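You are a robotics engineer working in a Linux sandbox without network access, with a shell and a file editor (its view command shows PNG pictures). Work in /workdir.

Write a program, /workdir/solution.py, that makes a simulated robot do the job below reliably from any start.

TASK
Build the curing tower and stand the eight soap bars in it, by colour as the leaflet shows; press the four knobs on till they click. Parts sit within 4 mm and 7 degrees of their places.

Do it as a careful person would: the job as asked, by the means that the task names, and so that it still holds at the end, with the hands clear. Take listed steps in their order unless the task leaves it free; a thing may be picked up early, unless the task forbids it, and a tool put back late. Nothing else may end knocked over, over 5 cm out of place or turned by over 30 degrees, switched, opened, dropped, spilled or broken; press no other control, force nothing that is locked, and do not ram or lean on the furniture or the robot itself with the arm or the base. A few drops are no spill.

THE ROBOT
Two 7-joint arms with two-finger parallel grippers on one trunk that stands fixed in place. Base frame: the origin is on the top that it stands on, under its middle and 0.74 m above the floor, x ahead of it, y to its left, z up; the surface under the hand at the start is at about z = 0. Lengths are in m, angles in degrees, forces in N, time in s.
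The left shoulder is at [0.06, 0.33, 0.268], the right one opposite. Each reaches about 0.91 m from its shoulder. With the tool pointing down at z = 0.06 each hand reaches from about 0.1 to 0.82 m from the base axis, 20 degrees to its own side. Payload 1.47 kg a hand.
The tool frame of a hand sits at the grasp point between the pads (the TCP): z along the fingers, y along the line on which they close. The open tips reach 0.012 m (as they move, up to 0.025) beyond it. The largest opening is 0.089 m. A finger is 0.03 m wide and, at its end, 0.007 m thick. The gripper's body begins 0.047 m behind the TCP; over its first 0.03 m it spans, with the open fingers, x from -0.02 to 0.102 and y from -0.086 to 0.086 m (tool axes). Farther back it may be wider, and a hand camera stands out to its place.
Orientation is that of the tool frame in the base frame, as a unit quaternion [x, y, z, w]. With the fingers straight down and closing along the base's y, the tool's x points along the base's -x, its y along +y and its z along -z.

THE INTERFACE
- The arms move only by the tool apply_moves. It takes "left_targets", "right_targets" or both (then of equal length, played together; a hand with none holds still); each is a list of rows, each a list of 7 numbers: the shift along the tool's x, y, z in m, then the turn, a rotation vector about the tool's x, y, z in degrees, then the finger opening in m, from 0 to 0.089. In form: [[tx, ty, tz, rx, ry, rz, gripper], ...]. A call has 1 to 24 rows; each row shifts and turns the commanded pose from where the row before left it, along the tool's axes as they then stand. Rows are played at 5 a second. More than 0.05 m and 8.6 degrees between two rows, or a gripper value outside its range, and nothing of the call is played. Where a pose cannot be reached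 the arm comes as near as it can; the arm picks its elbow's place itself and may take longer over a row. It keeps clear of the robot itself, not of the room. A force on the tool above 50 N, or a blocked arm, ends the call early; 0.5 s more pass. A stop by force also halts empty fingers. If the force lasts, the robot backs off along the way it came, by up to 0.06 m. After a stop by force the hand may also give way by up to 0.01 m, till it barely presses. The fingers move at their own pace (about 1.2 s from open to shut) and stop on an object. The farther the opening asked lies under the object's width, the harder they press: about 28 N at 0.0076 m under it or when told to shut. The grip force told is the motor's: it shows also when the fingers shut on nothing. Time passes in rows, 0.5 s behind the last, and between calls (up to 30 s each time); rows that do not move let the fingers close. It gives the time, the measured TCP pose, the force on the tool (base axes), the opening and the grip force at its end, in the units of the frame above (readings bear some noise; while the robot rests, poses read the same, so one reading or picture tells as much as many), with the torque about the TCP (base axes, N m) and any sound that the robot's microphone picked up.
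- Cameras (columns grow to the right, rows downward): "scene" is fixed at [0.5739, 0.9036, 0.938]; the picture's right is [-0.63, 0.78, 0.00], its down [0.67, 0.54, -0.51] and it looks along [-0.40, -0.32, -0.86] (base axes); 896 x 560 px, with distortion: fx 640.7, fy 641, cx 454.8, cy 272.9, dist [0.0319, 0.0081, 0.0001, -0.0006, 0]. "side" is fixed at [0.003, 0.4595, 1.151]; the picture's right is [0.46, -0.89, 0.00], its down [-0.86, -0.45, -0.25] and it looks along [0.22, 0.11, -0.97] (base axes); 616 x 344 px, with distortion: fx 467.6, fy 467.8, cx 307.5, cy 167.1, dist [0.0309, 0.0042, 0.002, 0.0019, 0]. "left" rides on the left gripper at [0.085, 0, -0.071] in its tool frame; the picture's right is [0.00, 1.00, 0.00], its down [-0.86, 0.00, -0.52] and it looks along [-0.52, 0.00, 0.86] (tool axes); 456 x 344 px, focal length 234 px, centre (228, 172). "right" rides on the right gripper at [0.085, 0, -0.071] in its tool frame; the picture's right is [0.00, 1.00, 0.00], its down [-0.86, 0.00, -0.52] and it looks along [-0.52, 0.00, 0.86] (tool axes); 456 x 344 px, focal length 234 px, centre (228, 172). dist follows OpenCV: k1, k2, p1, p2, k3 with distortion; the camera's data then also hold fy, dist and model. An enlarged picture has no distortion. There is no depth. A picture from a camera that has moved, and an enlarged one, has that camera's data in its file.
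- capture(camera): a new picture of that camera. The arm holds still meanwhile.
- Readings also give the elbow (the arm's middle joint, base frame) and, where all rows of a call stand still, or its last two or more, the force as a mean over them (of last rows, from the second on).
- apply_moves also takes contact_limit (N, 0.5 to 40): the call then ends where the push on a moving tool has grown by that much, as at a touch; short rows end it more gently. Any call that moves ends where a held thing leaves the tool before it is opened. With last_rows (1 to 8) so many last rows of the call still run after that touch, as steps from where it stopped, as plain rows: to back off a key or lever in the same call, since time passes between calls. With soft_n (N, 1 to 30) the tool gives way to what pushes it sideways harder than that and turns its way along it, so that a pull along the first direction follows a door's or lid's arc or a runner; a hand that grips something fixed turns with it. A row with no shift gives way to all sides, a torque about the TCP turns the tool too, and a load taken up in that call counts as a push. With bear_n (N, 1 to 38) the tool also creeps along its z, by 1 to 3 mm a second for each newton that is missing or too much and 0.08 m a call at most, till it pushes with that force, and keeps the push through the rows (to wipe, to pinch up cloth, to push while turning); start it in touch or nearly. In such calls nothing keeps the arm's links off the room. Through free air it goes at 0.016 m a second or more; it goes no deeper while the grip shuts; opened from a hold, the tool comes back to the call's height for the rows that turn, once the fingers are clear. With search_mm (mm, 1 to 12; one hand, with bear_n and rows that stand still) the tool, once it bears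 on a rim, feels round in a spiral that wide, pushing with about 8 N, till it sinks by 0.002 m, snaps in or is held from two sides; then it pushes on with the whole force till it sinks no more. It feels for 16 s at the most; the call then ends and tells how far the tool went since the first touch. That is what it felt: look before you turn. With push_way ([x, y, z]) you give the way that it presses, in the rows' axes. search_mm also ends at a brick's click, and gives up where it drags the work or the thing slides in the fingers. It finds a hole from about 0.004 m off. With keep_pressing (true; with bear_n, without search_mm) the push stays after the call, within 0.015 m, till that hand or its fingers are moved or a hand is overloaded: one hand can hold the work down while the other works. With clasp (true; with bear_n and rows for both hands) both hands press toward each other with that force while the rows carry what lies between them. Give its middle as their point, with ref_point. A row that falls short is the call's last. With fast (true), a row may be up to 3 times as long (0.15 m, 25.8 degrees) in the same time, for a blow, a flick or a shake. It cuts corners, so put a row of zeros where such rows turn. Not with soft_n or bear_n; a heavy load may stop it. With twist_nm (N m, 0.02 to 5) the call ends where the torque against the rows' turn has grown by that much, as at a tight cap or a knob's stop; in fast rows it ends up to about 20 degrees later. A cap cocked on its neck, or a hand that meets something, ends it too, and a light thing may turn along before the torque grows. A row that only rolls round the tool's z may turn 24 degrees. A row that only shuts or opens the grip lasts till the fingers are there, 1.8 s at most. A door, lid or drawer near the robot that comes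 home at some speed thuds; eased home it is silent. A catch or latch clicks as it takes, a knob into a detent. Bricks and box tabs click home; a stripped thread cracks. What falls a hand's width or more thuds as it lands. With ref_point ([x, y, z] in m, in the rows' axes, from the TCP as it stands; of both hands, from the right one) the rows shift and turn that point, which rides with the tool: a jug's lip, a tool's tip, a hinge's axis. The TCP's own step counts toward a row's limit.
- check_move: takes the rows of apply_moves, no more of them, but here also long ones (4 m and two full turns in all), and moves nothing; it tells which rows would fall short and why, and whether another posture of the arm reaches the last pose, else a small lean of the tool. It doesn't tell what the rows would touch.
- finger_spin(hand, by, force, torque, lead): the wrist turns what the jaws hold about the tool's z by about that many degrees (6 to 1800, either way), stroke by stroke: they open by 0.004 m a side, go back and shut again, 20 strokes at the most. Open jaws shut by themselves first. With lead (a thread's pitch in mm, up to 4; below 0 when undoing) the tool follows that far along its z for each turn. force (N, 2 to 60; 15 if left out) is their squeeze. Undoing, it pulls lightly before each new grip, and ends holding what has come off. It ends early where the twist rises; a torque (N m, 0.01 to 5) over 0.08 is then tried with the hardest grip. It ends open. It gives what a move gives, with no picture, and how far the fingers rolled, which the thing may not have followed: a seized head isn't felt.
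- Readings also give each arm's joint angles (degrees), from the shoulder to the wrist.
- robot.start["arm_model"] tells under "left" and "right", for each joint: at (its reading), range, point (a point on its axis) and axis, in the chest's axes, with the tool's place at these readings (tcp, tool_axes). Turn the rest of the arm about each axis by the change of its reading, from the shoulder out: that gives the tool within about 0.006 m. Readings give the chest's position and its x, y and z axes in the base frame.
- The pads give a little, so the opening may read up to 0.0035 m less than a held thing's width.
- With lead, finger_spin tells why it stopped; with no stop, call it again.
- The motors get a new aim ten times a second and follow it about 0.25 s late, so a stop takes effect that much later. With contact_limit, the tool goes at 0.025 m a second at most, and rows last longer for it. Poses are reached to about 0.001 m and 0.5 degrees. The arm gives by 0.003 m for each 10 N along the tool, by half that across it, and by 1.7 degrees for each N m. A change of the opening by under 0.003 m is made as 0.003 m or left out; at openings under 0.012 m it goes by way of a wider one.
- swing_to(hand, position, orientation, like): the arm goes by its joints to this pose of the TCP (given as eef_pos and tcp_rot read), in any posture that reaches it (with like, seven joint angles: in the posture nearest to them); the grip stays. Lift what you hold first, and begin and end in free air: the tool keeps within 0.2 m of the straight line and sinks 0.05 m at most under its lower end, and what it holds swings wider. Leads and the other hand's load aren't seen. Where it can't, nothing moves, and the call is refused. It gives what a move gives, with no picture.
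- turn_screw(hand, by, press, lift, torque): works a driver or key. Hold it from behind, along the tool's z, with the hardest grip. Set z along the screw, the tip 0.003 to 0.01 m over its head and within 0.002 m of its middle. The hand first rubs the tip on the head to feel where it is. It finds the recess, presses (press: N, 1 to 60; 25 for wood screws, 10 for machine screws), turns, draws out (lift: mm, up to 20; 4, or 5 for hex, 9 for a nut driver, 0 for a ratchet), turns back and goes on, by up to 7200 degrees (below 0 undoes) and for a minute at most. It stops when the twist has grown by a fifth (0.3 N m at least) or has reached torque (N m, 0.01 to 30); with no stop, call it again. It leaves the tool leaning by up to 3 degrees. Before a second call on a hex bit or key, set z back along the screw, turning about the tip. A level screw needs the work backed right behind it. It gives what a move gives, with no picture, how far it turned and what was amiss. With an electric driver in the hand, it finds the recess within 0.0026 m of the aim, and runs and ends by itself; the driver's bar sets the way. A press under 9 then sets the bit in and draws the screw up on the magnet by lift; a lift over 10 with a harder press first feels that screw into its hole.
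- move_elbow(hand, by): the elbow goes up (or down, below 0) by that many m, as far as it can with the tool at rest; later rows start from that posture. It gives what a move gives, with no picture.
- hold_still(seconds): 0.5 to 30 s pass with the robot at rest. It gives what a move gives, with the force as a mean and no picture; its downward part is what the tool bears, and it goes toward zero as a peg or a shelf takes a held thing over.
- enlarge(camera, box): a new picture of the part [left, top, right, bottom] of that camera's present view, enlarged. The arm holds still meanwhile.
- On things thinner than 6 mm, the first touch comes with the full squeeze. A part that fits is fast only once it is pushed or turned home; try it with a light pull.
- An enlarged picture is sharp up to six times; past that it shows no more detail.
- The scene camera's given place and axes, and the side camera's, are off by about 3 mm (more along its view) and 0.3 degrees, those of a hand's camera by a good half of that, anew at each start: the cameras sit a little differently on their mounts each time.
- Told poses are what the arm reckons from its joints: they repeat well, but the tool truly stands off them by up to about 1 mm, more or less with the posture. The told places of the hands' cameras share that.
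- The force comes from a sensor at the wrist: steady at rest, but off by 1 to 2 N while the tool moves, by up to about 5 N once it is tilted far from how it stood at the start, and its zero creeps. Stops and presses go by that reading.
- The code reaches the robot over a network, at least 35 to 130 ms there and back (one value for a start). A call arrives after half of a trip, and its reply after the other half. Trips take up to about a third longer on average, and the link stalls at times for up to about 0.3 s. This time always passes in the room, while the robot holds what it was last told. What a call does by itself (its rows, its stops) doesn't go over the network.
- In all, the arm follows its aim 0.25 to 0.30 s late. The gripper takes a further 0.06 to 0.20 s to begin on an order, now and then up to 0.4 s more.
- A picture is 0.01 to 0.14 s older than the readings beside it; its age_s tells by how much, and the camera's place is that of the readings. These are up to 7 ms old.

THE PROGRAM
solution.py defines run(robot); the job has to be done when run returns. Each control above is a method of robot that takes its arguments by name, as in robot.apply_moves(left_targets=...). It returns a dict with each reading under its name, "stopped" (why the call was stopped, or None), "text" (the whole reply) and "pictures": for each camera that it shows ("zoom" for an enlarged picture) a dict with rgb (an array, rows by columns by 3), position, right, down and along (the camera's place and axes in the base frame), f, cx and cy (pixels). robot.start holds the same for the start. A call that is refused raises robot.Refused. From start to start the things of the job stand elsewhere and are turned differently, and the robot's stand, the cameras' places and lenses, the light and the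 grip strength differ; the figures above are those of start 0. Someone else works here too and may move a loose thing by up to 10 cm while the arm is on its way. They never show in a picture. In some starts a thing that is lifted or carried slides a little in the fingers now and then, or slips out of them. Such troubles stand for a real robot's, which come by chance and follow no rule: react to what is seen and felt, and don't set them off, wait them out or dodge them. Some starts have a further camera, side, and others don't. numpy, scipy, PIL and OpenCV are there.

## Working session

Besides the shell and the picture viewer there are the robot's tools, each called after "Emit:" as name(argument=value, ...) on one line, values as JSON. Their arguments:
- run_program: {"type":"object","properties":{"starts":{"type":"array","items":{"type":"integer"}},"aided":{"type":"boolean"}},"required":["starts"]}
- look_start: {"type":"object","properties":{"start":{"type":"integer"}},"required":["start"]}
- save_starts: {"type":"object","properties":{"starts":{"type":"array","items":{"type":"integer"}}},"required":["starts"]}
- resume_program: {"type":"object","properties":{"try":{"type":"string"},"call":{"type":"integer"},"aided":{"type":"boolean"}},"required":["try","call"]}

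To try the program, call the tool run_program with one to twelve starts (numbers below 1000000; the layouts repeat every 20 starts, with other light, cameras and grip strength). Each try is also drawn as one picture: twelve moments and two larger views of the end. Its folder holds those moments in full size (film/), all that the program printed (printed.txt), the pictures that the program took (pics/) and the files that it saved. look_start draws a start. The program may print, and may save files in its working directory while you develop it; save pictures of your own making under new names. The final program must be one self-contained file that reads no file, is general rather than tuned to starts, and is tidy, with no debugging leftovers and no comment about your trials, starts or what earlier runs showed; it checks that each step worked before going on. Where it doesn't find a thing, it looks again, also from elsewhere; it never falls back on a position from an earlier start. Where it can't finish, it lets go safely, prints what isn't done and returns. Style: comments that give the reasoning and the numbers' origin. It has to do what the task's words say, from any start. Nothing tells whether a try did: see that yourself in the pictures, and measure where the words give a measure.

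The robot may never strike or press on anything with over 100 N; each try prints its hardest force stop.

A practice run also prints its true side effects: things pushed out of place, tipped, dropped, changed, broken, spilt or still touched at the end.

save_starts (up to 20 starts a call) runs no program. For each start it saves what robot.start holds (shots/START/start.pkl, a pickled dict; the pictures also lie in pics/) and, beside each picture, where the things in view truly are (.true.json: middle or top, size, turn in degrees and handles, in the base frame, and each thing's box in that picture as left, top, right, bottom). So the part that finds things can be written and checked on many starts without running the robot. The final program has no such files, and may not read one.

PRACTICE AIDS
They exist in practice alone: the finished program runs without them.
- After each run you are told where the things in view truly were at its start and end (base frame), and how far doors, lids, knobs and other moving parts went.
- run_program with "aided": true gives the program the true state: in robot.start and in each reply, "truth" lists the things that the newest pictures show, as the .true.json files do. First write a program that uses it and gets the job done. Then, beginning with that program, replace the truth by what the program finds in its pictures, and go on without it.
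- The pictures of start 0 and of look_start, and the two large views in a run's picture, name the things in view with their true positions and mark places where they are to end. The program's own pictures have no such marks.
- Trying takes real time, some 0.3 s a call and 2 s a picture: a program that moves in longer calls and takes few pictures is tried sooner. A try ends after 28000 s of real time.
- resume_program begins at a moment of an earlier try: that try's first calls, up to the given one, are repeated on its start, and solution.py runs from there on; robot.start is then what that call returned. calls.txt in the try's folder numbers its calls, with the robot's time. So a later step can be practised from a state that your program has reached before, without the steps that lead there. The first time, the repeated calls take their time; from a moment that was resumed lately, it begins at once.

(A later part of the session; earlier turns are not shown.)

```bash
cd /workdir; cat src/d_vision.py
```

```text
# ---------------------------------------------------------------- seeing
# A thing is found by laying its shape's outline over the pictures: first a coarse search on
# maps of its colour, then a least-squares fit to the edges.

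# Colours are logs of ratios to the grey table, so that shade and colour cast drop out.
# For each: hue, tolerance of hue, and the saturations where it begins and is complete.
COLOURS = {"wood": (4, 12, 0.15, 0.25), "brown": (-13, 24, 0.08, 0.17),
           "yellow": (22, 10, 0.2, 0.55), "green": (90, 32, 0.09, 0.2),
           "purple": (-114, 27, 0.14, 0.25), "pink": (-57, 26, 0.16, 0.26)}

# How far a thing that rests on a level top may be off: along, then about x, y and z.
RESTING = (10, 10, 0.5, 0.2, 0.2, 10)
UPRIGHT = np.eye(3)


def sample(image, pixels):
    rows = pixels.reshape(-1, pixels.shape[-2], 2).astype(np.float32)
    values = cv2.remap(image, rows, None, cv2.INTER_LINEAR, borderMode=cv2.BORDER_CONSTANT)
    return values.reshape(pixels.shape[:-1] + image.shape[2:])


class View:
    """A hand camera's picture, with the camera's pose and the pixels that count."""

    def __init__(self, picture, pose, grey):
        self.pose, self.eye, self.focal = pose, pose[:3, 3], picture["f"]
        self.middle = np.array([picture["cx"], picture["cy"]]) - 0.5
        self.rgb = cv2.GaussianBlur(picture["rgb"].astype(np.float32), (0, 0), 0.7)
        red, green, blue = np.log(self.rgb / np.float32(grey) + 0.04).transpose(2, 0, 1)
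        warm, cool = red - blue, (2 * green - red - blue) / np.float32(np.sqrt(3))
        self.light = (red + green + blue) / 3
        self.hue, self.saturation = np.degrees(np.arctan2(cool, warm)), np.hypot(warm, cool)
        self.valid = np.pad(np.ones(np.subtract(self.light.shape, 4), np.float32), 2)
        self.half, self.maps = np.array(self.light.shape[::-1]) / 2, {}

    def project(self, points):
        local = (points - self.eye) @ self.pose[:3, :3]
        return local[..., :2] / np.maximum(local[..., 2:], 1e-3) * self.focal + self.middle

    def pixel_size(self, point):
        return max((point - self.eye) @ self.pose[:3, 2], 0.02) / self.focal

    def blank(self, solids, pose):
        """Leaves out the pixels that these solids cover."""
        for solid in solids:
            hull = cv2.convexHull(self.project(carry(pose, solid.corners)).round().astype(np.int32))
            cv2.fillConvexPoly(self.valid, hull, 0)
            cv2.polylines(self.valid, [hull], True, 0, 5)

    def blank_balls(self, centres, radii):
        for centre, radius in zip(centres, radii):
            if (centre - self.eye) @ self.pose[:3, 2] > 1.5 * radius:
                cv2.circle(self.valid, self.project(centre).astype(int).tolist(),
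                           int(radius / self.pixel_size(centre)), 0, -1)

    def likeness(self, colour):
        """For each pixel, how well it agrees with the colour."""
        if colour not in self.maps:
            if colour == "black":
                like = ramp(self.light, -0.5, -1.2)
            elif colour == "grey":
                like = ramp(self.saturation, 0.26, 0.16) * ramp(self.light, -1.2, -0.9)
            elif colour == "white":
                # White has the table's hue; it is only lighter than the table beside it.
                like = (self.light - 3 * np.maximum(self.saturation - 0.2, 0)) / 0.2
            else:
                hue, tolerance, begins, complete = COLOURS[colour]
                off = abs((self.hue - hue + 180) % 360 - 180) / tolerance
                # Deep shade beside wood takes on a little of its hue.
                tint = 0.2 * np.maximum(-0.3 - self.light, 0) * (colour == "wood")
                like = ramp(off, 1.4, 0.8) * ramp(self.saturation - tint, begins, complete)
                if colour == "brown":
                    like *= ramp(self.light, -0.25, -0.5)
            self.maps[colour] = like.astype(np.float32)
        return self.maps[colour]

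    def darker(self, inner, outer):
        return np.clip((sample(self.light, outer) - sample(self.light, inner)) / 0.3, -1, 1)

    def contrast(self, colour, inner, outer):
        """How well pairs of pixels show the colour's border, and whether each pair counts."""
        if colour == "any":
            inside, outside = sample(self.rgb, inner) + 8, sample(self.rgb, outer) + 8
            step = ramp(norm(np.log(inside / outside), axis=-1), 0.1, 0.35)
            return step, sample(self.valid, inner) * sample(self.valid, outer)
        like = self.likeness(colour.removeprefix("mark on "))
        step = sample(like, inner) - sample(like, outer)
        if colour.startswith("mark"):
            # Within a mark it is darker than round it, or of another colour.
            step = np.clip(np.maximum(self.darker(inner, outer), -step), 0, 1) * sample(like, outer)
        if colour == "brown":
            # Shaded wood passes for brown, but a post is darker still.
            step = np.maximum(step, self.darker(inner, outer) * sample(like, inner))
        if colour == "white":
            # A shadow's border is soft: its slope goes on beyond the pair, and is taken off.
            wide = sample(like, 2 * inner - outer) - sample(like, 2 * outer - inner)
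            sharp = abs(step) - np.maximum((wide - step) * np.sign(step) / 2, 0)
            # The shaded side is darker than the table. In shadow both take on a warm tint.
            tint = 0.25 * ramp(sample(self.light, outer), -0.25, -0.9)
            step = (ramp(sharp, 0.1, 0.9) * ramp(sample(self.light, inner), -1.3, -1.0)
                    * ramp(sample(self.saturation, inner) - tint, 0.26, 0.16))
        return step, sample(self.valid, inner) * sample(self.valid, outer)

    def edge_near(self, colour, pixels, normal, reach):
        """Along each normal, the offset of the likeliest border and how sure it is."""
        offsets = span(reach + 0.5, 0.5)
        line, across = pixels[:, None] + offsets[:, None] * normal[:, None], normal[:, None]
        slope = norm(sample(self.rgb, line + across / 2) - sample(self.rgb, line - across / 2),
                     axis=2)
        step, counts = self.contrast(colour, line - 1.6 * across, line + 1.6 * across)
        before, here, after = slope[:, :-2], slope[:, 1:-1], slope[:, 2:]
        sure = (np.maximum(step, 0) * counts)[:, 1:-1] * here / (here + 4)
        sure *= (here > before) & (here >= after)
        best = np.arange(len(pixels)), (sure / (1 + (offsets[1:-1] / reach) ** 2)).argmax(1)
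        # The top of a parabola through the peak.
        fine = (before - after)[best] / np.minimum((before - 2 * here + after)[best], -1e-6) / 4
        return offsets[1:-1][best[1]] + np.clip(fine, -0.25, 0.25), sure[best]


@dataclass(eq=False)
class Thing:
    shape: Shape
    colour: str
    pose: np.ndarray = None

    @property
    def centre(self):
        return carry(self.pose, self.shape.centre)

    @property
    def members(self):
        return [(solid, self.pose) for solid in self.shape.solids + self.shape.marks[:1]]


def crowd_of(things):
    return Crowd([member for thing in things for member in thing.members])


class Matcher:
    """Fits a thing to some views, heeding the other things that are in the way. Riders are
    those of the others that move with it; their outlines count too."""

    def __init__(self, thing, views, others=(), riders=()):
        self.shape, self.views = thing.shape, views
        self.pieces = []
        for piece in (thing, *riders):
            rest = [other for other in (thing, *others) if other is not piece]
            self.pieces.append((
                piece, np.eye(4) if piece is thing else inv(thing.pose) @ piece.pose, crowd_of(rest),
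                crowd_of(other for other in rest if other.colour == piece.colour)))

    def outlines(self, pose, count, occlusion=True):
        """The visible stretches of outline: view, colour, points, outward, a pixel's size."""
        for view, (piece, offset, others, alike) in itertools.product(self.views, self.pieces):
            shape, placed = piece.shape, pose @ offset
            centre = carry(placed, shape.centre)
            pixel = view.pixel_size(centre)
            if norm(view.project(centre) - view.half) > 300 + shape.radius / pixel:
                continue
            points, outward, mark = shape.outline(carry(inv(placed), view.eye),
                                                  int(count * shape.radius / self.shape.radius))
            points, outward = carry(placed, points), outward @ placed[:3, :3].T
            seen = np.ones(len(points), bool)
            if occlusion:
                # A border is lost behind another thing, and before one of the same colour.
                sight = unit(points - view.eye)
                seen = ~(others.hides(view.eye, points - 4 * MM * sight, MM)
                         | alike.hides(view.eye, points + 2 * pixel * outward + 0.2 * sight) & ~mark)
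            ground = "grey" if shape is KNOB else "wood"
            for colour, chosen in ((piece.colour, seen & ~mark), (f"mark on {ground}", seen & mark)):
                if chosen.any():
                    yield view, colour, points[chosen], outward[chosen], pixel

    def scores(self, pose, shifts=np.zeros((1, 3)), slack=0.0, count=150):
        """For each shift of the pose, the share of the outline that the pictures show."""
        shown, tested = np.zeros(len(shifts)), np.zeros(len(shifts))
        for view, colour, points, outward, pixel in self.outlines(pose, count, not slack):
            moved, side = points + shifts[:, None], outward * max(slack, 1.6 * pixel)
            step, counts = view.contrast(colour, view.project(moved - side),
                                         view.project(moved + side))
            shown += (step * counts).sum(1)
            tested += counts.sum(1)
        # A pose that shows only a scrap of the outline proves little.
        return shown / np.maximum(tested, 0.3 * count)

    def share_in_view(self, pose):
        """How much of the outline the pictures could show, at best."""
        seen = sum(sample(view.valid, view.project(points)).sum()
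                   for view, _, points, *_ in self.outlines(pose, 100))
        return seen / max(1, sum(len(points) for _, _, points, *_ in self.outlines(pose, 100, False)))

    def edges(self, pose, reach):
        """The borders found within reach of the outline: view, points, the normals in the
        picture, how many pixels along them the borders lie, and how sure each is."""
        for view, colour, points, outward, pixel in self.outlines(pose, 200):
            pixels = view.project(points)
            along = view.project(points + 1e-4 * np.cross(outward, unit(points - view.eye)))
            normal = unit((along - pixels)[:, ::-1] * (1, -1))
            normal *= np.sign((normal * (view.project(points + 1e-4 * outward) - pixels))
                              .sum(1, keepdims=True))
            yield view, points, normal, *view.edge_near(colour, pixels, normal, max(2.0, reach / pixel))

    def snugness(self, pose):
        """Evidence for the pose that is fine enough to tell a bar's wavy top from its foot:
        each bit of outline speaks for it if it lies right on an edge, and else against it."""
        return sum((sure * np.exp(-gap ** 2) - 0.3).sum()
                   for *_, gap, sure in self.edges(pose, 0)) / (200 * len(self.views))

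    def right_way(self, pose):
        """The pose, or else the same turned end for end. Parts seldom land upside down."""
        flipped = self.fit(pose @ about(self.shape.centre, turn(X, 180)), UPRIGHT, RESTING, 0.004)
        return max(pose, flipped, key=lambda pose: self.snugness(pose) + 0.01 * pose[2, 2])

    def fit(self, pose, axes, spread, reach):
        """Gauss-Newton on the edges. spread: how far the pose may be off, along the axes
        (mm) and about them (degrees). reach: how far off an edge is looked for at first."""
        guess, motion = pose, np.zeros(6)
        pivot, prior = carry(pose, self.shape.centre), np.diag(1 / np.square(spread))
        if self.shape.round:
            # A turn about its own axis does not show, and is left as it is.
            prior[3:, 3:] += 100 * np.outer(axes @ pose[:3, 2], axes @ pose[:3, 2])
        for reach in reach * np.array([1, 0.7, 0.4, 0.2, 0.1, 0.0]):
            rows, gaps, weights = [np.zeros((0, 6))], [[]], [[]]
            for view, points, normal, gap, weight in self.edges(pose, reach):
                flows = np.array([np.broadcast_to(axis * MM, points.shape) for axis in axes]
                                 + [np.cross(axis, points - pivot) * np.radians(1) for axis in axes])
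                rows.append(((view.project(points + 0.01 * flows) - view.project(points))
                             * normal).sum(2).T * 100)
                gaps.append(gap)
                weights.append(weight)
            rows, gaps, weights = np.vstack(rows), np.hstack(gaps), np.hstack(weights)
            step = np.zeros(6)
            for scale in (4, 2, 1, 0.7):
                # Edges count less the farther they lie from the fit. Neighbours share their
                # errors, so each is taken to be good to only 2 pixels.
                share = weights / (1 + ((gaps - rows @ step) / scale) ** 2) / 2 ** 2
                step = np.linalg.solve(rows.T * share @ rows + prior,
                                       rows.T * share @ gaps - prior @ motion)
            motion += step
            pose = shift(*motion[:3] @ axes * MM) @ about(pivot, turn(motion[3:] @ axes)) @ guess
        return pose

    def locate(self, guesses, axes, spread, reach, swing):
        """Searches within reach along the first two axes and within swing about the third.
        Gives the best pose and its score."""
        step = max(reach / 7, 1.5 * MM)
        shifts = lattice(span(reach, step), span(reach, step)) @ axes[:2]
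        found = []
        for guess in guesses:
            spins_freely = self.shape.round and abs(guess[:3, 2] @ axes[2]) > 0.99
            turns = [0] if spins_freely else span(swing, np.degrees(1.5 * step / self.shape.radius))
            for degrees in turns:
                pose = about(carry(guess, self.shape.centre), turn(axes[2], degrees)) @ guess
                scores = self.scores(pose, shifts, step, 60)
                found.append((scores.max(), shift(*shifts[scores.argmax()]) @ pose))
        found.sort(key=lambda entry: -entry[0])
        poses = [self.fit(pose, axes, spread, 2 * step) for score, pose in found[:2 * len(guesses)]]
        scores = [self.scores(pose)[0] for pose in poses]
        return poses[np.argmax(scores)], max(scores)

    def follow(self, pose, axes, spread, searches):
        """Fits a thing that is most likely about where it is expected. Each search, of a
        reach and a swing, moves it farther only if the pictures are clearly for that."""
        best = self.fit(pose, axes, spread, 0.003)
        score = self.scores(best)[0]
        for reach, swing in searches:
            if score < 0.75:
                other, its_score = self.locate([pose], axes, np.multiply(spread, 3), reach, swing)
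                if its_score > score + 0.1:
                    best, score = other, its_score
        return best, score
```

```bash
cd /workdir; cat src/e_table.py src/f_body.py
```

```text
# ---------------------------------------------------------------- the work place
SHOULDERS = {"left": np.array([0.06, 0.33, 0.268]), "right": np.array([0.06, -0.33, 0.268])}
# Fixed to the robot: each arm's column with its flange and plugs, and the camera mast.
COLUMN = Shape([lathe([(47, 0), (47, 200)]), lathe([(66, 0), (66, 16)]),
                box((-85, -40), (-35, 35), (10, 70))])
MAST = Shape([lathe([(54, 0), (54, 30), (36, 75)]), box((-132, 76), (-28, 28), (70, 108)),
              Solid(np.vstack([lattice((-20, 20), (-19, 19), (100,)),
                               lattice((-220, -180), (-19, 19), (900,))]))])

# Ahead of the robot and on its right stand walls, about 0.75 and 0.9 m from it.
WALLS = [box((700, 900), (-1000, 1500), (0, 1500)), box((-500, 900), (-1000, -850), (0, 1500))]

CELL = 0.003
PLAN_X, PLAN_Y = np.arange(-0.1, 0.56, CELL), np.arange(-0.28, 0.95, CELL)
PLAN = lattice(PLAN_X, PLAN_Y, [0.0]).reshape(len(PLAN_X), len(PLAN_Y), 3)
# Things that are no part of the job (cake slices, racks) are at most this high.
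CLUTTER_HEIGHT = 0.06


def cell_of(points):
    """Column and row in the plan."""
    return (points[..., 1::-1] - (PLAN_Y[0], PLAN_X[0])) / CELL


def footprint(shape, pose, size):
    """A picture of the shape from above, in cells, with its centre in the middle."""
    picture = np.zeros((2 * size + 1, 2 * size + 1), np.uint8)
    corners = (carry(pose, shape.corners) - carry(pose, shape.centre))[:, 1::-1] / CELL + size
    cv2.fillConvexPoly(picture, cv2.convexHull((corners * 16).astype(np.int32)), 1, shift=4)
    return picture


def disc(radius):
    return cv2.getStructuringElement(cv2.MORPH_ELLIPSE, (2 * round(radius / CELL) + 1,) * 2)


def top_view(views, colour, heights, in_the_way):
    """The views' mean likeness to the colour on level planes, and where there is any."""
    total, count = np.zeros((2,) + PLAN.shape[:2], np.float32)
    for view in views:
        coarse = PLAN[1::3, 1::3] + np.mean(heights) * Z
        hidden = in_the_way.hides(view.eye, coarse.reshape(-1, 3), 3 * MM)
        shown = cv2.resize(np.float32(~hidden.reshape(coarse.shape[:2])), PLAN.shape[1::-1])
        for height in heights:
            pixels = view.project(PLAN + height * Z)
            seen = sample(view.valid, pixels) * shown > 0.99
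            total += seen * np.clip(sample(view.likeness(colour), pixels), -2, 3)
            count += seen
    return total / np.maximum(count, 1), count > 0


def mean_under(window, values, seen):
    """The mean of what is seen in a sliding window; less where little of it is seen."""
    window, seen = np.float32(window / window.sum()), np.float32(seen)
    return cv2.filter2D(values * seen, -1, window) / np.maximum(cv2.filter2D(seen, -1, window), 0.7)


def likely_places(thing, rest, views, in_the_way, region):
    """Poses at which a patch of the thing's colour has about its footprint, best first."""
    shape = thing.shape
    heights = carry(rest, shape.corners)[:, 2]
    like, seen = top_view(views, thing.colour, np.linspace(heights.min(), heights.max(), 5)[1:4],
                          in_the_way)
    size = int(shape.radius / CELL) + 5
    upright = abs(rest[2, 2]) > 0.99
    yaws = np.arange(0, 1 if upright and shape.round else 180 if upright else 360,
                     np.degrees(0.012 / shape.radius))
    fits = []
    for yaw in yaws:
        inside = footprint(shape, turn(Z, yaw) @ rest, size)
        around = cv2.dilate(inside, disc(0.012)) - inside
        fits.append(mean_under(inside, like, seen) - mean_under(around, like, seen))
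    best, yaw_index = np.max(fits, 0) * region, np.argmax(fits, 0)
    if thing.colour == "white":
        # White stands out against any colour; only a white patch on grey can be a knob.
        best *= ramp(mean_under(disc(0.02), *top_view(views, "grey", [0.012], in_the_way)), 0.6, 0.9)
    peaks = np.argwhere((best > 0.2) & (best == cv2.dilate(best, disc(0.012))))
    return [shift(*PLAN[i, j]) @ turn(Z, yaws[yaw_index[i, j]]) @ rest
            for i, j in sorted(peaks, key=lambda peak: -best[tuple(peak)])]


class Table:
    """What is known of the work place: the parts, and all that the arms must keep off."""

    def __init__(self):
        self.fixtures = [Thing(COLUMN, "white", shift(*s[:2])) for s in SHOULDERS.values()]
        self.fixtures.append(Thing(MAST, "black", np.eye(4)))
        self.parts, self.mistaken, self.rack = [], [], None
        self.lost_at = SHOULDERS["left"]
        self.top = PLAN[..., 0] > -0.08
        self.to_clutter = np.zeros(PLAN.shape[:2], np.float32)
        # Until the table has been seen, the arms stay above all that may stand on it.
        self.no_go = [box((-100, 700), (-900, 1400), (0, 140)),
                      box((430, 700), (-900, 1400), (0, 275))]

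    def others(self, *left_out):
        return [thing for thing in self.fixtures + self.parts if thing not in left_out]

    def obstacles(self, *left_out):
        return Crowd([member for thing in self.others(*left_out) for member in thing.members]
                     + [(solid, np.eye(4)) for solid in WALLS + self.no_go])

    def lose(self, part):
        self.parts.remove(part)
        self.lost_at = part.centre

    def find_leaflet(self, views):
        """The leaflet stands at the far side; the tub and another leaflet are right of it."""
        leaflet = Thing(LEAFLET, "white")
        matcher = Matcher(leaflet, views, self.fixtures)
        leaflet.pose, score = max((matcher.locate([shift(0.5, y)], UPRIGHT, RESTING, 0.1, 35)
                                   for y in (0.2, 0.35, 0.5, 0.65)), key=lambda found: found[1])
        self.no_go = self.no_go[1:]
        if score > 0.55:
            self.fixtures.append(leaflet)
            right_end = carry(leaflet.pose, -0.21 * Y)[1] / MM
            self.no_go = [box((480, 700), (-900, right_end), (0, 200)),
                          box((490, 700), (-900, right_end - 150), (0, 275))]

    def find_edge(self, views):
        """The table ends on the left at the first line that is nowhere grey. The next table
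        bears a plate rack and a leaflet."""
        grey, seen = top_view(views, "grey", [0.0], crowd_of(self.fixtures))
        gaps = (PLAN_Y > 0.5) & (np.percentile(np.where(seen, grey, 0), 90, axis=0) < 0.75)
        edge = PLAN_Y[gaps].min(initial=1.0)
        self.top &= PLAN_Y < edge
        self.no_go += [box((150, 700), (edge / MM + 70, 1400), (0, 160)),
                       box((440, 700), (edge / MM + 120, 1400), (0, 275))]

    def find_rack(self):
        """The rack lies along the posts, if they all stand in one row."""
        feet = np.array([part.pose[:2, 3] for part in self.parts if part.shape is POST])
        if len(feet) == 4 and not self.rack:
            _, spread, axes = np.linalg.svd(feet - feet.mean(0))
            if spread[0] < 0.13 and spread[1] < 0.01:
                yaw = np.degrees(np.arctan2(axes[0, 1], axes[0, 0]))
                self.rack = Thing(RACK, "wood", shift(*feet.mean(0)) @ turn(Z, yaw))
                self.fixtures.append(self.rack)

    def find_clutter(self, views, unseen=False):
        """Clutter is what is neither a part nor bare table; later views can only lessen it.
        unseen tells whether it stays where these views show nothing."""
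        grey, seen = top_view(views, "grey", [0.0], crowd_of(self.others()))
        clutter = self.top & (self.to_clutter == 0)
        clutter &= np.where(seen, grey < 0.45, unseen)
        clutter = cv2.morphologyEx(np.uint8(clutter), cv2.MORPH_OPEN, disc(CELL))
        self.to_clutter = cv2.distanceTransform(1 - clutter, cv2.DIST_L2, 5) * CELL

    def find(self, shape, colour, views, rests, most, least_score):
        """Takes up the likeliest things of this kind that are not known yet."""
        thing, known, guesses = Thing(shape, colour), crowd_of(self.others()), []
        bare = self.top & (self.obstacles().distance(PLAN + 0.012 * Z) > 0.01)
        for rest in rests:
            region = bare
            if rest is IN_RACK and self.rack:
                region = crowd_of([self.rack]).distance(PLAN + 0.012 * Z) < 0
            guesses += likely_places(thing, rest, views, known, region)[:most + 4]
        matcher = Matcher(thing, views, self.others())
        # A knob's patch is too small to tell which way it lies.
        found = [matcher.locate([pose], UPRIGHT, RESTING, 0.012, 180 if shape is KNOB else 10)
                 for pose in guesses]
        found = [(pose, score) for pose, score in found if score > max(least_score, 0.61 * (shape is KNOB))]
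        if len(rests) > 1:
            poses = [matcher.right_way(pose) for pose, _ in found]
            found = [(pose, matcher.snugness(pose)) for pose in poses]
        for pose, score in sorted(found, key=lambda entry: -entry[1]):
            thing = Thing(shape, colour, pose)
            is_new = (crowd_of(self.parts).distance(thing.centre) > 0.006
                      and all(norm(thing.centre - place) > 0.01 for place in self.mistaken))
            if most and is_new:
                print(f"found {colour} {thing.centre.round(3)} up {thing.pose[2, 2]:.1f} score {score:.2f}") #DEBUG
                self.parts.append(thing)
                most -= 1

    def free_places(self):
        """A few places with much bare table round them, at the left arm's ease."""
        room = np.minimum(self.obstacles().distance(PLAN + 0.012 * Z), self.to_clutter)
        room = np.minimum(room, PLAN_Y[self.top.any(0)].max() - PLAN[..., 1])
        worth = room - 0.3 * abs(norm((PLAN - SHOULDERS["left"])[..., :2], axis=2) - 0.3)
        worth[(PLAN[..., 0] < 0.03) | (room < 0.05)] = -1
        for _ in range(3):
            if worth.max() > -1:
                place = PLAN[np.unravel_index(worth.argmax(), worth.shape)]
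                worth[norm(PLAN - place, axis=2) < 0.1] = -1
                yield place
# ---------------------------------------------------------------- the arms' geometry
# From the arm model in robot.start: the joints turn about z and y by turns, and the left
# arm's readings mirror the right one's. Shoulder to elbow, elbow to wrist, wrist to TCP:
UPPER_ARM, FOREARM, HAND = np.array([[0.0525, 0, 0.293], [-0.0775, 0, 0.3425], [-0.076, 0, 0.247]])
MIRROR = {"left": np.array([-1, 1, -1, 1, -1, 1, -1]), "right": np.ones(7)}
# Less than the full ranges: swing_to will not carry a load past a straight wrist (joint 6
# at 0), nor fold the upper arm back to the level (joint 2).
LOWEST, HIGHEST = np.array([[-175, -88, -175, -3, -175, 0, -175],
                            [175, 118, 175, 181, 175, 178, 175]])
HALF_TURN = np.diag([-1.0, -1, 1])
# Balls that fill the left arm as pictures show it: link, place in its frame, radius (mm).
BALLS = np.array([
    [0, 0, 0, -75, 48], [0, 0, 0, 0, 52], [1, 0, -70, 0, 52], [1, 0, -75, 60, 48],
    [1, 0, -60, 120, 50], [1, 0, 0, 125, 50], [1, 0, 0, 175, 48], [2, -40, 0, -70, 48],
    [2, 0, 0, 0, 52], [3, 0, 70, 0, 52], [3, -35, 65, 50, 48], [3, -70, 40, 85, 46],
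    [3, -78, 0, 100, 46], [3, -78, 0, 160, 44], [4, 0, 10, -140, 40], [4, 0, 50, -95, 36],
    [4, 0, 65, -45, 36], [4, 0, 60, 0, 40], [5, 0, 0, 0, 46], [5, -40, 0, 0, 42],
    [5, -76, 0, 0, 42], [5, -76, 0, 50, 42], [5, -76, 0, 85, 42]])
LINK_OF_BALL, BALL_RADII = BALLS[:, 0], BALLS[:, 4] * MM


def rotations(axis, radians):
    """Rotation matrices about one axis, for an array of angles."""
    x, y, z = axis
    cross, radians = np.array([[0, -z, y], [z, 0, -x], [-y, x, 0]]), np.asarray(radians)[..., None, None]
    return np.eye(3) + np.sin(radians) * cross + (1 - np.cos(radians)) * (cross @ cross)


def forward(side, joints):
    """The tool's pose and the balls' centres, for one posture or for a stack of them."""
    angles = np.moveaxis(np.radians(joints) * MIRROR[side], -1, 0)
    axes = list(itertools.accumulate(map(rotations, (Z, Y, Z, Y, Z, Y, Z), angles), np.matmul))
    elbow = SHOULDERS[side] + axes[2] @ UPPER_ARM
    wrist = elbow + axes[3] @ FOREARM
    origins = SHOULDERS[side], SHOULDERS[side], elbow, elbow, wrist, wrist
    tool = np.tile(np.eye(4), elbow.shape[:-1] + (1, 1))
    tool[..., :3, :3], tool[..., :3, 3] = axes[6] @ HALF_TURN, wrist + axes[5] @ HAND
    places = BALLS[:, 1:4] * (MM, -MM * MIRROR[side][0], MM)
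    return tool, np.stack([origins[link] + axes[link] @ place
                           for link, place in zip(LINK_OF_BALL, places)], -2)


def postures(side, tool):
    """All postures that give the tool's pose, in closed form for each angle of joint 7."""
    q7 = np.radians(np.arange(-172, 173, 2.0))
    link6 = tool[:3, :3] @ HALF_TURN @ rotations(Z, -q7)
    to_wrist = tool[:3, 3] - link6 @ HAND - SHOULDERS[side]
    with np.errstate(invalid="ignore"):
        q4 = np.arccos(((to_wrist ** 2).sum(1) - UPPER_ARM @ UPPER_ARM - FOREARM @ FOREARM)
                       / (2 * norm(UPPER_ARM) * norm(FOREARM)))
        q4 += np.arctan2(*UPPER_ARM[::2]) - np.arctan2(*FOREARM[::2])
        # The line from shoulder to wrist, seen from links 4 and 6, fixes joints 5 and 6.
        from4 = UPPER_ARM @ rotations(Y, q4) + FOREARM
        from6 = np.einsum("nji,nj->ni", link6, to_wrist)
        spread = np.arccos(from4[:, 2] / np.hypot(from6[:, 0], from6[:, 2]))
    found = []
    for wrist_way, way in itertools.product((1, -1), repeat=2):
        q6 = np.arctan2(-from6[:, 0], from6[:, 2]) + wrist_way * spread
        from5 = np.einsum("nij,nj->ni", rotations(Y, q6), from6)
        q5 = np.arctan2(from4[:, 1], from4[:, 0]) - np.arctan2(from5[:, 1], from5[:, 0])
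        link3 = link6 @ rotations(Y, -q6) @ rotations(Z, -q5) @ rotations(Y, -q4)
        found.append(np.c_[np.arctan2(way * link3[:, 1, 2], way * link3[:, 0, 2]),
                           way * np.arccos(np.clip(link3[:, 2, 2], -1, 1)),
                           np.arctan2(way * link3[:, 2, 1], -way * link3[:, 2, 0]), q4, q5, q6, q7])
    joints = (np.degrees(np.vstack(found)) * MIRROR[side] + 180) % 360 - 180
    return joints[((joints > LOWEST + 3) & (joints < HIGHEST - 3)).all(1)]


def raised(side, joints, height):
    """The nearest posture with the tool that much higher, by Newton's method, or None."""
    goal = shift(z=height) @ forward(side, joints)[0]
    for _ in range(5):
        tools = forward(side, joints + np.eye(8, 7, -1) / 10)[0]
        errors = np.c_[(goal - tools)[:, :3, 3],
                       Rotation.from_matrix((goal @ inv(tools))[:, :3, :3]).as_rotvec() / 5]
        if norm(errors[0]) < MM / 2:
            return joints if ((joints > LOWEST) & (joints < HIGHEST)).all() else None
        joints = joints - np.linalg.pinv(10 * (errors[1:] - errors[0]).T) @ errors[0]
    return None


def strain(joints):
    """How awkward a posture is: elbow out of the upright plane, a joint near its end."""
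    near_end = ramp(np.minimum(joints - LOWEST, HIGHEST - joints), 20, 0).sum(-1)
    return np.radians(joints) ** 2 @ (0.02, 0.02, 0.6, 0, 0.2, 0, 0.02) + near_end


@lru_cache(None)
def hand_skin(opening_mm):
    """Points all over the hand, and a finer set on the fingers alone."""
    coarse = np.vstack([solid.skin(0.028) for solid in PALM + fingers(opening_mm)])
    fine = np.vstack([solid.skin(0.008) for solid in fingers(opening_mm)])
    return coarse, fine[fine[:, 2] > -0.035]


def self_clearance(tools, balls, hand):
    """For each posture, how near the wrist and the hand come to the links before them."""
    to_hand = norm(carry(tools, hand)[:, :, None] - balls[:, None, LINK_OF_BALL <= 3], axis=-1)
    low, far = LINK_OF_BALL <= 1, LINK_OF_BALL >= 4
    to_wrist = norm(balls[:, far, None] - balls[:, None, low], axis=-1) - BALL_RADII[far, None]
    return np.minimum((to_hand - BALL_RADII[LINK_OF_BALL <= 3]).min((1, 2)),
                      (to_wrist - BALL_RADII[low]).min((1, 2)))
```

```bash
cd /workdir; cat src/g_plan.py src/h_arm.py
```

```text
# ---------------------------------------------------------------- planning
# Margins. check_move reports a clash from 30 mm off a column, 25 mm off the other arm and
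# 18 mm off the arm's own links. The others cover the errors of the shapes and of the fits.
OFF_COLUMN, OFF_OTHER_ARM, OFF_SELF = 0.028, 0.022, 0.018
OFF_FINGERS, OFF_PALM, OFF_TRAVEL = 0.002, 0.008, 0.018
# The fingers stand off a part by this much before they take it, and after they let go.
TAKE_GAP, RELEASE_GAP = 0.006, 0.003
RUNG = 0.03
GREATEST_TILT, GREATEST_STRAIN = 62, 6
# Out of the way, high over each end of the table.
PARKED = {"left": np.array([-87.0, -15, 0, 113, 0, 82, 0]),
          "right": np.array([-45.0, -15, 0, 113, 0, 82, 0])}


@dataclass(eq=False)
class Grip:
    tool: np.ndarray  # in the part's frame
    width: float
    cost: float = 0.0


@dataclass
class Spot:
    """One way to have a held part at a place: its pose, and the arm's posture there."""
    pose: np.ndarray
    joints: np.ndarray


@dataclass
class Transfer:
    arm: "Arm"
    part: Thing
    grip: Grip
    take: Spot
    put: Spot


@lru_cache(None)
def grips_of(shape):
    """Ways to hold the shape. Best is a 22 mm deep bite, in line with its middle. A tilted
    hand gets at a low thing only with the pads' lower corner, hence the side steps."""
    found = {}
    for rank, (yaw, width, xs, zs) in enumerate(shape.holds):
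        face = lattice(np.linspace(*xs, 15), [0], np.arange(zs[0], zs[1] + 0.1)) * MM
        tip, middle, height = fingertip(width * MM), face.mean(0), np.ptp(zs) * MM
        for pitch, up, side in itertools.product(np.arange(-180, 180, 7.5 if shape.round else 15),
                                                 (0, 0.3), span(0.008, 0.004 if shape.round else 0.008)):
            line = shift(*middle + up * height * Z) @ turn(Y, pitch) @ shift(side, 0, -tip)
            across, _, along = carry(inv(line), face).T
            for depth in np.arange(-0.045, 0.02, 0.001):
                # The pads are 28 mm wide and reach from 1 to 38 mm behind the tips.
                touched = (abs(across) < 0.014) & (abs(along - depth - tip + 0.0195) < 0.0185)
                bite = np.ptp(along[touched]) if touched.mean() > 0.04 else 0
                if min(0.3 * height, 0.008) < bite < 0.025 and along[touched].max() > depth + tip - 0.004:
                    lever = abs(carry(inv(line), shape.centre)[0]) + abs(across[touched].mean())
                    cost = 0.4 * rank + 1.5 * abs(np.log(bite / 0.022)) + lever / 0.03
                    tool = turn(Z, yaw) @ line @ shift(z=depth)
                    key = rank, pitch, *(tool[:3, 3] / (0.004, 0.004, height / 14)).round()
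                    if key not in found or cost < found[key].cost:
                        found[key] = Grip(tool, width * MM, cost)
    return list(found.values())


def tilt_cost(tools):
    tilt = angle(tools[..., :3, 2], -Z)
    return np.where(tilt < GREATEST_TILT, (tilt / 35) ** 2, np.inf)


class Room:
    """Where one arm may be, given the table as it is known and the other arm's posture."""

    def __init__(self, arm, other_joints=None, care=1.0, spare=0.0):
        """The other arm is parked, if not given. care is the share of the margins that is kept,
        and spare is kept besides from all but the table."""
        table, other = arm.table, arm.other
        self.arm, self.side, self.care, self.spare = arm, arm.side, care, spare
        self.solids, self.to_clutter = table.obstacles(arm.load), table.to_clutter
        self.columns = Crowd([column.members[0] for column in table.fixtures[:2]])
        tool, balls = forward(other.side, PARKED[other.side] if other_joints is None else other_joints)
        # The other arm's balls differ little in size, so all are taken as the largest.
        self.other = KDTree(np.vstack([balls, carry(tool, hand_skin(89)[0] * (0.4, 0.4, 1))]))

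    def distance(self, points, far):
        height = points[..., 2]
        cells = np.clip(cell_of(points), 0, np.subtract(self.to_clutter.shape[::-1], 1))
        to_clutter = sample(self.to_clutter, cells.reshape(-1, *cells.shape[-2:]))
        to_clutter = np.maximum(to_clutter.reshape(height.shape), height - CLUTTER_HEIGHT)
        to_solids = self.solids.distance(points, far + self.spare)
        return np.minimum(height, np.minimum(to_clutter, to_solids) - self.spare)

    def hand_fits(self, tools, opening, lifts=(0, 0.01, 0.025, 0.05)):
        """Whether the hand can come straight down to each of these poses."""
        coarse, fine = hand_skin(round(opening / MM))
        fits = np.isfinite(tilt_cost(tools))
        fits &= (tools[:, 2, :3] @ fine.T).min(1) + tools[:, 2, 3] > OFF_FINGERS * self.care
        for lift, (solids, points, margin) in itertools.product(lifts, (
                (self.columns, coarse, OFF_COLUMN), (self, coarse[coarse[:, 2] < -0.035], OFF_PALM),
                (self, fine, OFF_FINGERS))):
            if fits.any():
                room = solids.distance(carry(tools[fits], points) + lift * Z, margin + MM)
                fits[fits] = room.min(1) > margin * self.care
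        return fits

    def arm_fits(self, joints, opening):
        """Whether each posture keeps the links clear, and the hand off the robot."""
        tools, balls = forward(self.side, joints)
        hand, outer = hand_skin(round(opening / MM))[0], LINK_OF_BALL >= 2
        points = np.concatenate([balls[:, outer], carry(tools, hand)], 1)
        radii = np.r_[BALL_RADII[outer], np.zeros(len(hand))]
        to_other = self.other.query(points, distance_upper_bound=0.15)[0] - BALL_RADII.max()
        return np.min([
            self_clearance(tools, balls, hand) / OFF_SELF,
            (self.columns.distance(points) - radii).min(1) / OFF_COLUMN,
            (to_other - radii).min(1) / OFF_OTHER_ARM,
            (self.distance(points[:, :outer.sum()], 0.075) - BALL_RADII[outer]).min(1) / OFF_TRAVEL], 0) > self.care

    def is_free(self, joints, slack=0.0):
        """Whether the arm may swing through all these postures, with what it holds. It keeps
        above the height of loose things everywhere, as they may have been moved."""
        points = hand_skin(round(self.arm.width / MM))[0]
        if self.arm.load:
            points = np.vstack([points, carry(inv(self.arm.grip.tool), self.arm.load.shape.skin)])
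        points = carry(forward(self.side, joints)[0], points)
        room = min(self.distance(points, 2 * OFF_TRAVEL).min(), points[..., 2].min() - CLUTTER_HEIGHT)
        return room > OFF_TRAVEL * self.care + slack and self.arm_fits(joints, self.arm.width).all()

    def ladder(self, joints, rungs=7):
        """The postures that the arm passes as the tool rises."""
        ladder = [joints]
        while len(ladder) <= rungs and (higher := raised(self.side, ladder[-1], RUNG)) is not None:
            ladder.append(higher)
        return np.array(ladder)

    def postures_for(self, tools, opening):
        """Clear postures for any of these poses, the easiest first, each with its index."""
        pool = []
        for index, tool in enumerate(tools):
            joints = postures(self.side, tool)
            joints = joints[strain(joints) < GREATEST_STRAIN]
            for shunned in self.arm.shunned:
                joints = joints[abs(joints - shunned).max(1, initial=0) > 20]
            costs = (strain(joints) + tilt_cost(tool) / 2
                     + abs(joints - self.arm.joints).max(1, initial=0) / 400)
            order = np.argsort(costs)
            unlike = order[np.unique((joints[order] / 25).round(), axis=0, return_index=True)[1]]
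            pool += [(costs[i], index, joints[i]) for i in unlike]
        pool = [entry[1:] for entry in sorted(pool, key=lambda entry: entry[0])]
        for first in range(0, len(pool), 40):
            batch = pool[first:first + 40]
            fits = self.arm_fits(np.array([joints for _, joints in batch]), opening)
            yield from itertools.compress(batch, fits)

    def spot(self, poses, grip, gap):
        """The easiest of a part's poses at which the hand has room, opened by the gap on each
        side, and that the arm can reach and rise from."""
        opening = grip.width + 2 * gap
        poses = poses[self.hand_fits(poses @ grip.tool, opening)]
        for index, joints in itertools.islice(self.postures_for(poses @ grip.tool, opening), 20):
            ladder = self.ladder(joints, 4)
            if len(ladder) > 4 and self.arm_fits(ladder, opening).all():
                return Spot(poses[index], joints)
        return None

    def route(self, goal):
        """Postures for a swing from over the present pose to over the goal, as low as it can
        be, and round about if need be."""
        ladders = [[rung for rung in self.ladder(end) if self.is_free(rung[None])]
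                   for end in (self.arm.joints, goal)]
        if not all(ladders):
            return None
        for level in np.arange(0, 0.5, RUNG):
            ends = [next((rung for rung in ladder if forward(self.side, rung)[0][2, 3] > level),
                         ladder[-1]) for ladder in ladders]
            if self.line_is_free(*ends):
                return ends
        return self.detour(*ends)

    def line_is_free(self, start, end):
        return self.is_free(np.linspace(start, end, 2 + int(abs(end - start).max() / 2.5)))

    def detour(self, start, end):
        """Grows trees of free lines from both ends to random postures, until they meet."""
        trees = [[start]], [[end]]
        for spread in np.linspace(8, 60, 400):
            via = start + (end - start) * self.arm.random.uniform(0.1, 0.9)
            via = np.clip(via + self.arm.random.normal(0, spread, 7), LOWEST + 10, HIGHEST - 10)
            if not self.is_free(via[None], slack=0.01):
                continue
            reached = []
            for tree in trees:
                nearest = min(tree, key=lambda path: norm(path[-1] - via) + 40 * len(path))
                if self.line_is_free(nearest[-1], via):
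                    tree.append(nearest + [via])
                    reached.append(tree[-1])
            if len(reached) == 2:
                return reached[0] + reached[1][-2::-1]
        return None


def plan_transfer(arms, parts, goals):
    """The simplest way to bring one of the parts to one of the goal poses in one grip."""
    grips, rooms = grips_of(parts[0].shape), {arm: Room(arm) for arm in arms}
    tools = np.array([grip.tool for grip in grips])
    grip_costs = [grip.cost for grip in grips] + tilt_cost(goals[:, None] @ tools).min(0)
    options = []
    for part in parts:
        starts = part.pose @ part.shape.spins
        costs = grip_costs + tilt_cost(starts[:, None] @ tools).min(0) + norm(part.centre - goals[0, :3, 3])
        for arm in arms:
            # The left arm is nearer to the work, but neither should reach past the mast.
            past_mast = part.centre[0] < 0.17 and part.centre[1] * SHOULDERS[arm.side][1] < 0
            options += [(cost + (arm.side == "right") + 1.5 * past_mast, arm, part, starts, grip)
                        for cost, grip in zip(costs, grips) if cost < np.inf]
    best, least_cost, puts = None, np.inf, {}
    for cost, arm, part, starts, grip in sorted(options, key=lambda option: option[0]):
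        if cost > least_cost:
            break
        room = rooms[arm]
        if not room.hand_fits(starts @ grip.tool, grip.width + 2 * TAKE_GAP, [0]).any():
            continue
        if (arm, grip) not in puts:
            puts[arm, grip] = room.spot(goals, grip, RELEASE_GAP)
        put = puts[arm, grip]
        take = put and room.spot(starts, grip, TAKE_GAP)
        if take:
            # Awkward postures are a late resort.
            cost += 0.6 * max(strain(take.joints) - 1.2, strain(put.joints) - 1.2, 0)
            if cost < least_cost:
                best, least_cost = Transfer(arm, part, grip, take, put), cost
    if best:
        # A closer look will move the part by a millimetre or two.
        roomy = Room(best.arm, spare=0.003).spot(best.part.pose @ best.part.shape.spins, best.grip, TAKE_GAP)
        if roomy and strain(roomy.joints) < strain(best.take.joints) + 0.5:
            best.take = roomy
    return best
# ---------------------------------------------------------------- moving
class Mishap(Exception):
    """Something went wrong that a new look and another try may put right."""


def camera_poses(target, distance, bearings, leans=(14,), above=0):
    """Tool poses from which the camera shows the target, some degrees above the picture's
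    middle. A bearing is the way on the table that runs down the picture; the camera's axis
    leans that way from the vertical."""
    return [shift(*target) @ turn(Z, bearing + 90) @ turn(X, 180 - lean + above) @ shift(z=-distance)
            @ turn(X, -above) @ inv(CAMERA_MOUNT) for bearing in bearings for lean in leans]


class Arm:
    """One arm with its hand and camera."""

    def __init__(self, robot, side, table):
        self.robot, self.side, self.table, self.other = robot, side, table, None
        self.load = self.grip = self.grey = None
        self.mount, self.opening, self.sounds, self.knocks = CAMERA_MOUNT, OPEN, "", 0
        self.random = np.random.default_rng(0)
        self.read(robot.start)
        self.aim, self.goal, self.shunned = self.tool, self.joints, []

    def read(self, reply):
        self.tool = shift(*reply[f"{self.side}_eef_pos"])
        self.tool[:3, :3] = Rotation.from_quat(reply[f"{self.side}_tcp_rot"]).as_matrix()
        self.joints = np.array(reply[f"{self.side}_joint angles"])
        self.width = reply[f"{self.side}_grip_width"]
        self.sounds += str(reply.get("heard") or "")
        if self.load:
            self.load.pose = self.tool @ inv(self.grip.tool)
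            if self.width < self.grip.width - 0.005:
                self.table.lose(self.load)
                self.load, self.aim = None, self.tool
                raise Mishap("the part slipped out of the fingers")

    def rows_to(self, tool, opening, count):
        """Equal rows that lead in a straight line from the commanded pose to this one."""
        change = inv(self.aim) @ tool
        rotation = turn_of(change) / count
        return [[*map(float, change[:3, 3] / count @ turn(rotation, k)[:3, :3]),
                 *map(float, rotation), float(opening)] for k in range(count)]

    def failure(self, reason):
        """The posture that the arm was making for is not to be tried again."""
        self.shunned.append(self.goal)
        self.aim = self.tool
        return Mishap(reason)

    def play(self, tool, still=0, row=0.02, **options):
        """Goes in a straight line, then stands for some rows. Tells why it stopped, if it did."""
        change = inv(self.aim) @ tool
        count = int(max(norm(change[:3, 3]) / row, norm(turn_of(change)) / 6)) + 1
        rows = self.rows_to(tool, self.opening, count) + [[0] * 6 + [float(self.opening)]] * still
        reply = self.robot.apply_moves(**{f"{self.side}_targets": rows}, **options)
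        self.aim = tool
        self.read(reply)
        if reply["stopped"] or "bear_n" in options:
            self.aim = self.tool
        return reply["stopped"]

    def move(self, tool):
        """A move through free air. After a push, the robot's commanded pose may differ from
        the one reckoned here, so a miss is put right once."""
        for _ in range(2):
            stopped = self.play(tool)
            if not stopped and norm((self.tool - tool)[:3, 3]) < 0.002:
                return
            print(f"  MISS {((self.tool - tool)[:3, 3] / MM).round(1)}") #DEBUG
            self.aim = self.tool
            if stopped:
                break
        raise self.failure(f"the arm did not get there: {stopped}")

    def lower(self, tool):
        """A move down among things, where nothing should be met."""
        if self.play(tool, contact_limit=8):
            self.knocks += 1
            self.rise(0.02)
            raise self.failure("the hand met something on its way down")

    def rise(self, height):
        self.move(shift(z=height) @ self.aim)

    def feel(self, tool):
        """Goes slowly, until a light touch. Gives the height left to go. The force reading
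        wavers by 2 N on the move, hence 5 N."""
        self.play(tool, contact_limit=5)
        return self.tool[2, 3] - tool[2, 3]

    def press(self, force, rows, **options):
        down = (-self.aim[2, :3]).tolist()
        return self.play(self.aim, still=rows, bear_n=force, push_way=down, **options) or ""

    def open(self, opening):
        self.opening = opening
        self.play(self.aim, still=1)

    def swing(self, joints):
        """Goes by the joints, in pieces so short that swing_to has no choice of way."""
        line = np.linspace(self.joints, joints, 20)
        length = norm(np.diff(forward(self.side, line)[0][:, :3, 3], axis=0), axis=1).sum()
        count = int(max(length / 0.3, abs(joints - self.joints).max() / 120)) + 1
        stops, refusals = list(np.linspace(self.joints, joints, count + 1)[1:]), 0
        while stops:
            tool = forward(self.side, stops[0])[0]
            try:
                reply = self.robot.swing_to(
                    hand=self.side, position=tool[:3, 3].tolist(), like=stops[0].tolist(),
                    orientation=Rotation.from_matrix(tool[:3, :3]).as_quat().tolist())
            except self.robot.Refused as refusal:
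                print(f"  REFUSED {self.joints.round().tolist()} {stops[0].round().tolist()}") #DEBUG
                # It often finds a way for half of the piece where it finds none for the whole.
                stops.insert(0, (self.joints + stops[0]) / 2)
                refusals += 1
                if refusals > 3:
                    raise self.failure(f"a swing was refused: {refusal}") from None
                continue
            del stops[0]
            self.aim = tool
            self.read(reply)
            if reply["stopped"]:
                raise self.failure(f"a swing was stopped: {reply['stopped']}")

    def travel(self, goal):
        """Rises, and swings to somewhere over the pose of the goal posture."""
        self.goal = goal
        route = (Room(self, self.other.joints).route(goal)
                 or Room(self, self.other.joints, care=0.4).route(goal))
        if not route:
            raise self.failure("there is no free way")
        height = forward(self.side, route[0])[0][2, 3] - self.tool[2, 3]
        if height > RUNG / 2:
            self.rise(height)
        for joints in route[1:]:
            self.swing(joints)

    def park(self):
        if abs(self.joints - PARKED[self.side]).max() > 20:
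            self.travel(PARKED[self.side])

    def look_from(self, tools):
        """A view from the easiest of these poses, or None if none can be reached."""
        room = Room(self, self.other.joints)
        for _ in range(3):
            index, joints = next((choice for choice in room.postures_for(tools, self.width)
                                  if room.is_free(choice[1][None])), (None, None))
            if index is None:
                break
            with suppress(Mishap):
                self.travel(joints)
                if self.tool[2, 3] > tools[index][2, 3] + RUNG / 2:
                    self.move(tools[index])
                return self.look()
        return None

    def look(self):
        # The readings must be those of the arm at rest. The camera's axes are told more
        # finely than the tool's.
        self.read(self.robot.hold_still(seconds=0.5))
        picture = self.robot.capture(camera=self.side)["pictures"][self.side]
        axes = np.transpose([picture[axis] for axis in ("right", "down", "along")])
        self.tool[:3, :3] = Rotation.from_matrix(axes @ CAMERA_MOUNT[:3, :3].T).as_matrix()
        if self.grey is None:
            self.gauge_camera(picture)
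        view = View(picture, self.tool @ self.mount, self.grey)
        # The pads are left in where they are the background to a held part.
        view.blank(fingers(round(self.width / MM) + 12 * bool(self.load)), self.tool)
        for arm in (self, self.other):
            view.blank_balls(forward(arm.side, arm.joints)[1], BALL_RADII)
        return view

    def gauge_camera(self, picture):
        """From a picture of the table and the open fingers: the table's colour in this
        camera, and how far the camera sits off its given place."""
        view = View(picture, self.tool @ CAMERA_MOUNT, (1, 1, 1))
        view.blank(fingers(89), self.tool)
        pixels = view.project(PLAN[::3, ::3][abs(PLAN[::3, ::3] - (0.2, 0.2, 0)).max(2) < 0.3])
        colours = sample(view.rgb, pixels)[sample(view.valid, pixels) > 0.99]
        self.grey = np.median(colours, 0)
        for tolerance in (0.2, 0.1, 0.1):
            ratios = np.log(colours / self.grey + 0.01)
            self.grey = np.median(colours[(np.ptp(ratios, axis=1) < tolerance)
                                          & (abs(ratios.mean(1)) < 0.5)], 0)
        matcher = Matcher(Thing(OPEN_FINGERS, "black"), [View(picture, CAMERA_MOUNT, self.grey)])
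        seen_at = np.eye(4)
        for reach in (0.005, 0.001):
            seen_at = matcher.fit(seen_at, UPRIGHT, (5, 5, 5, 0.01, 0.01, 0.01), reach)
        self.mount = shift(*-seen_at[:3, 3]) @ CAMERA_MOUNT
```

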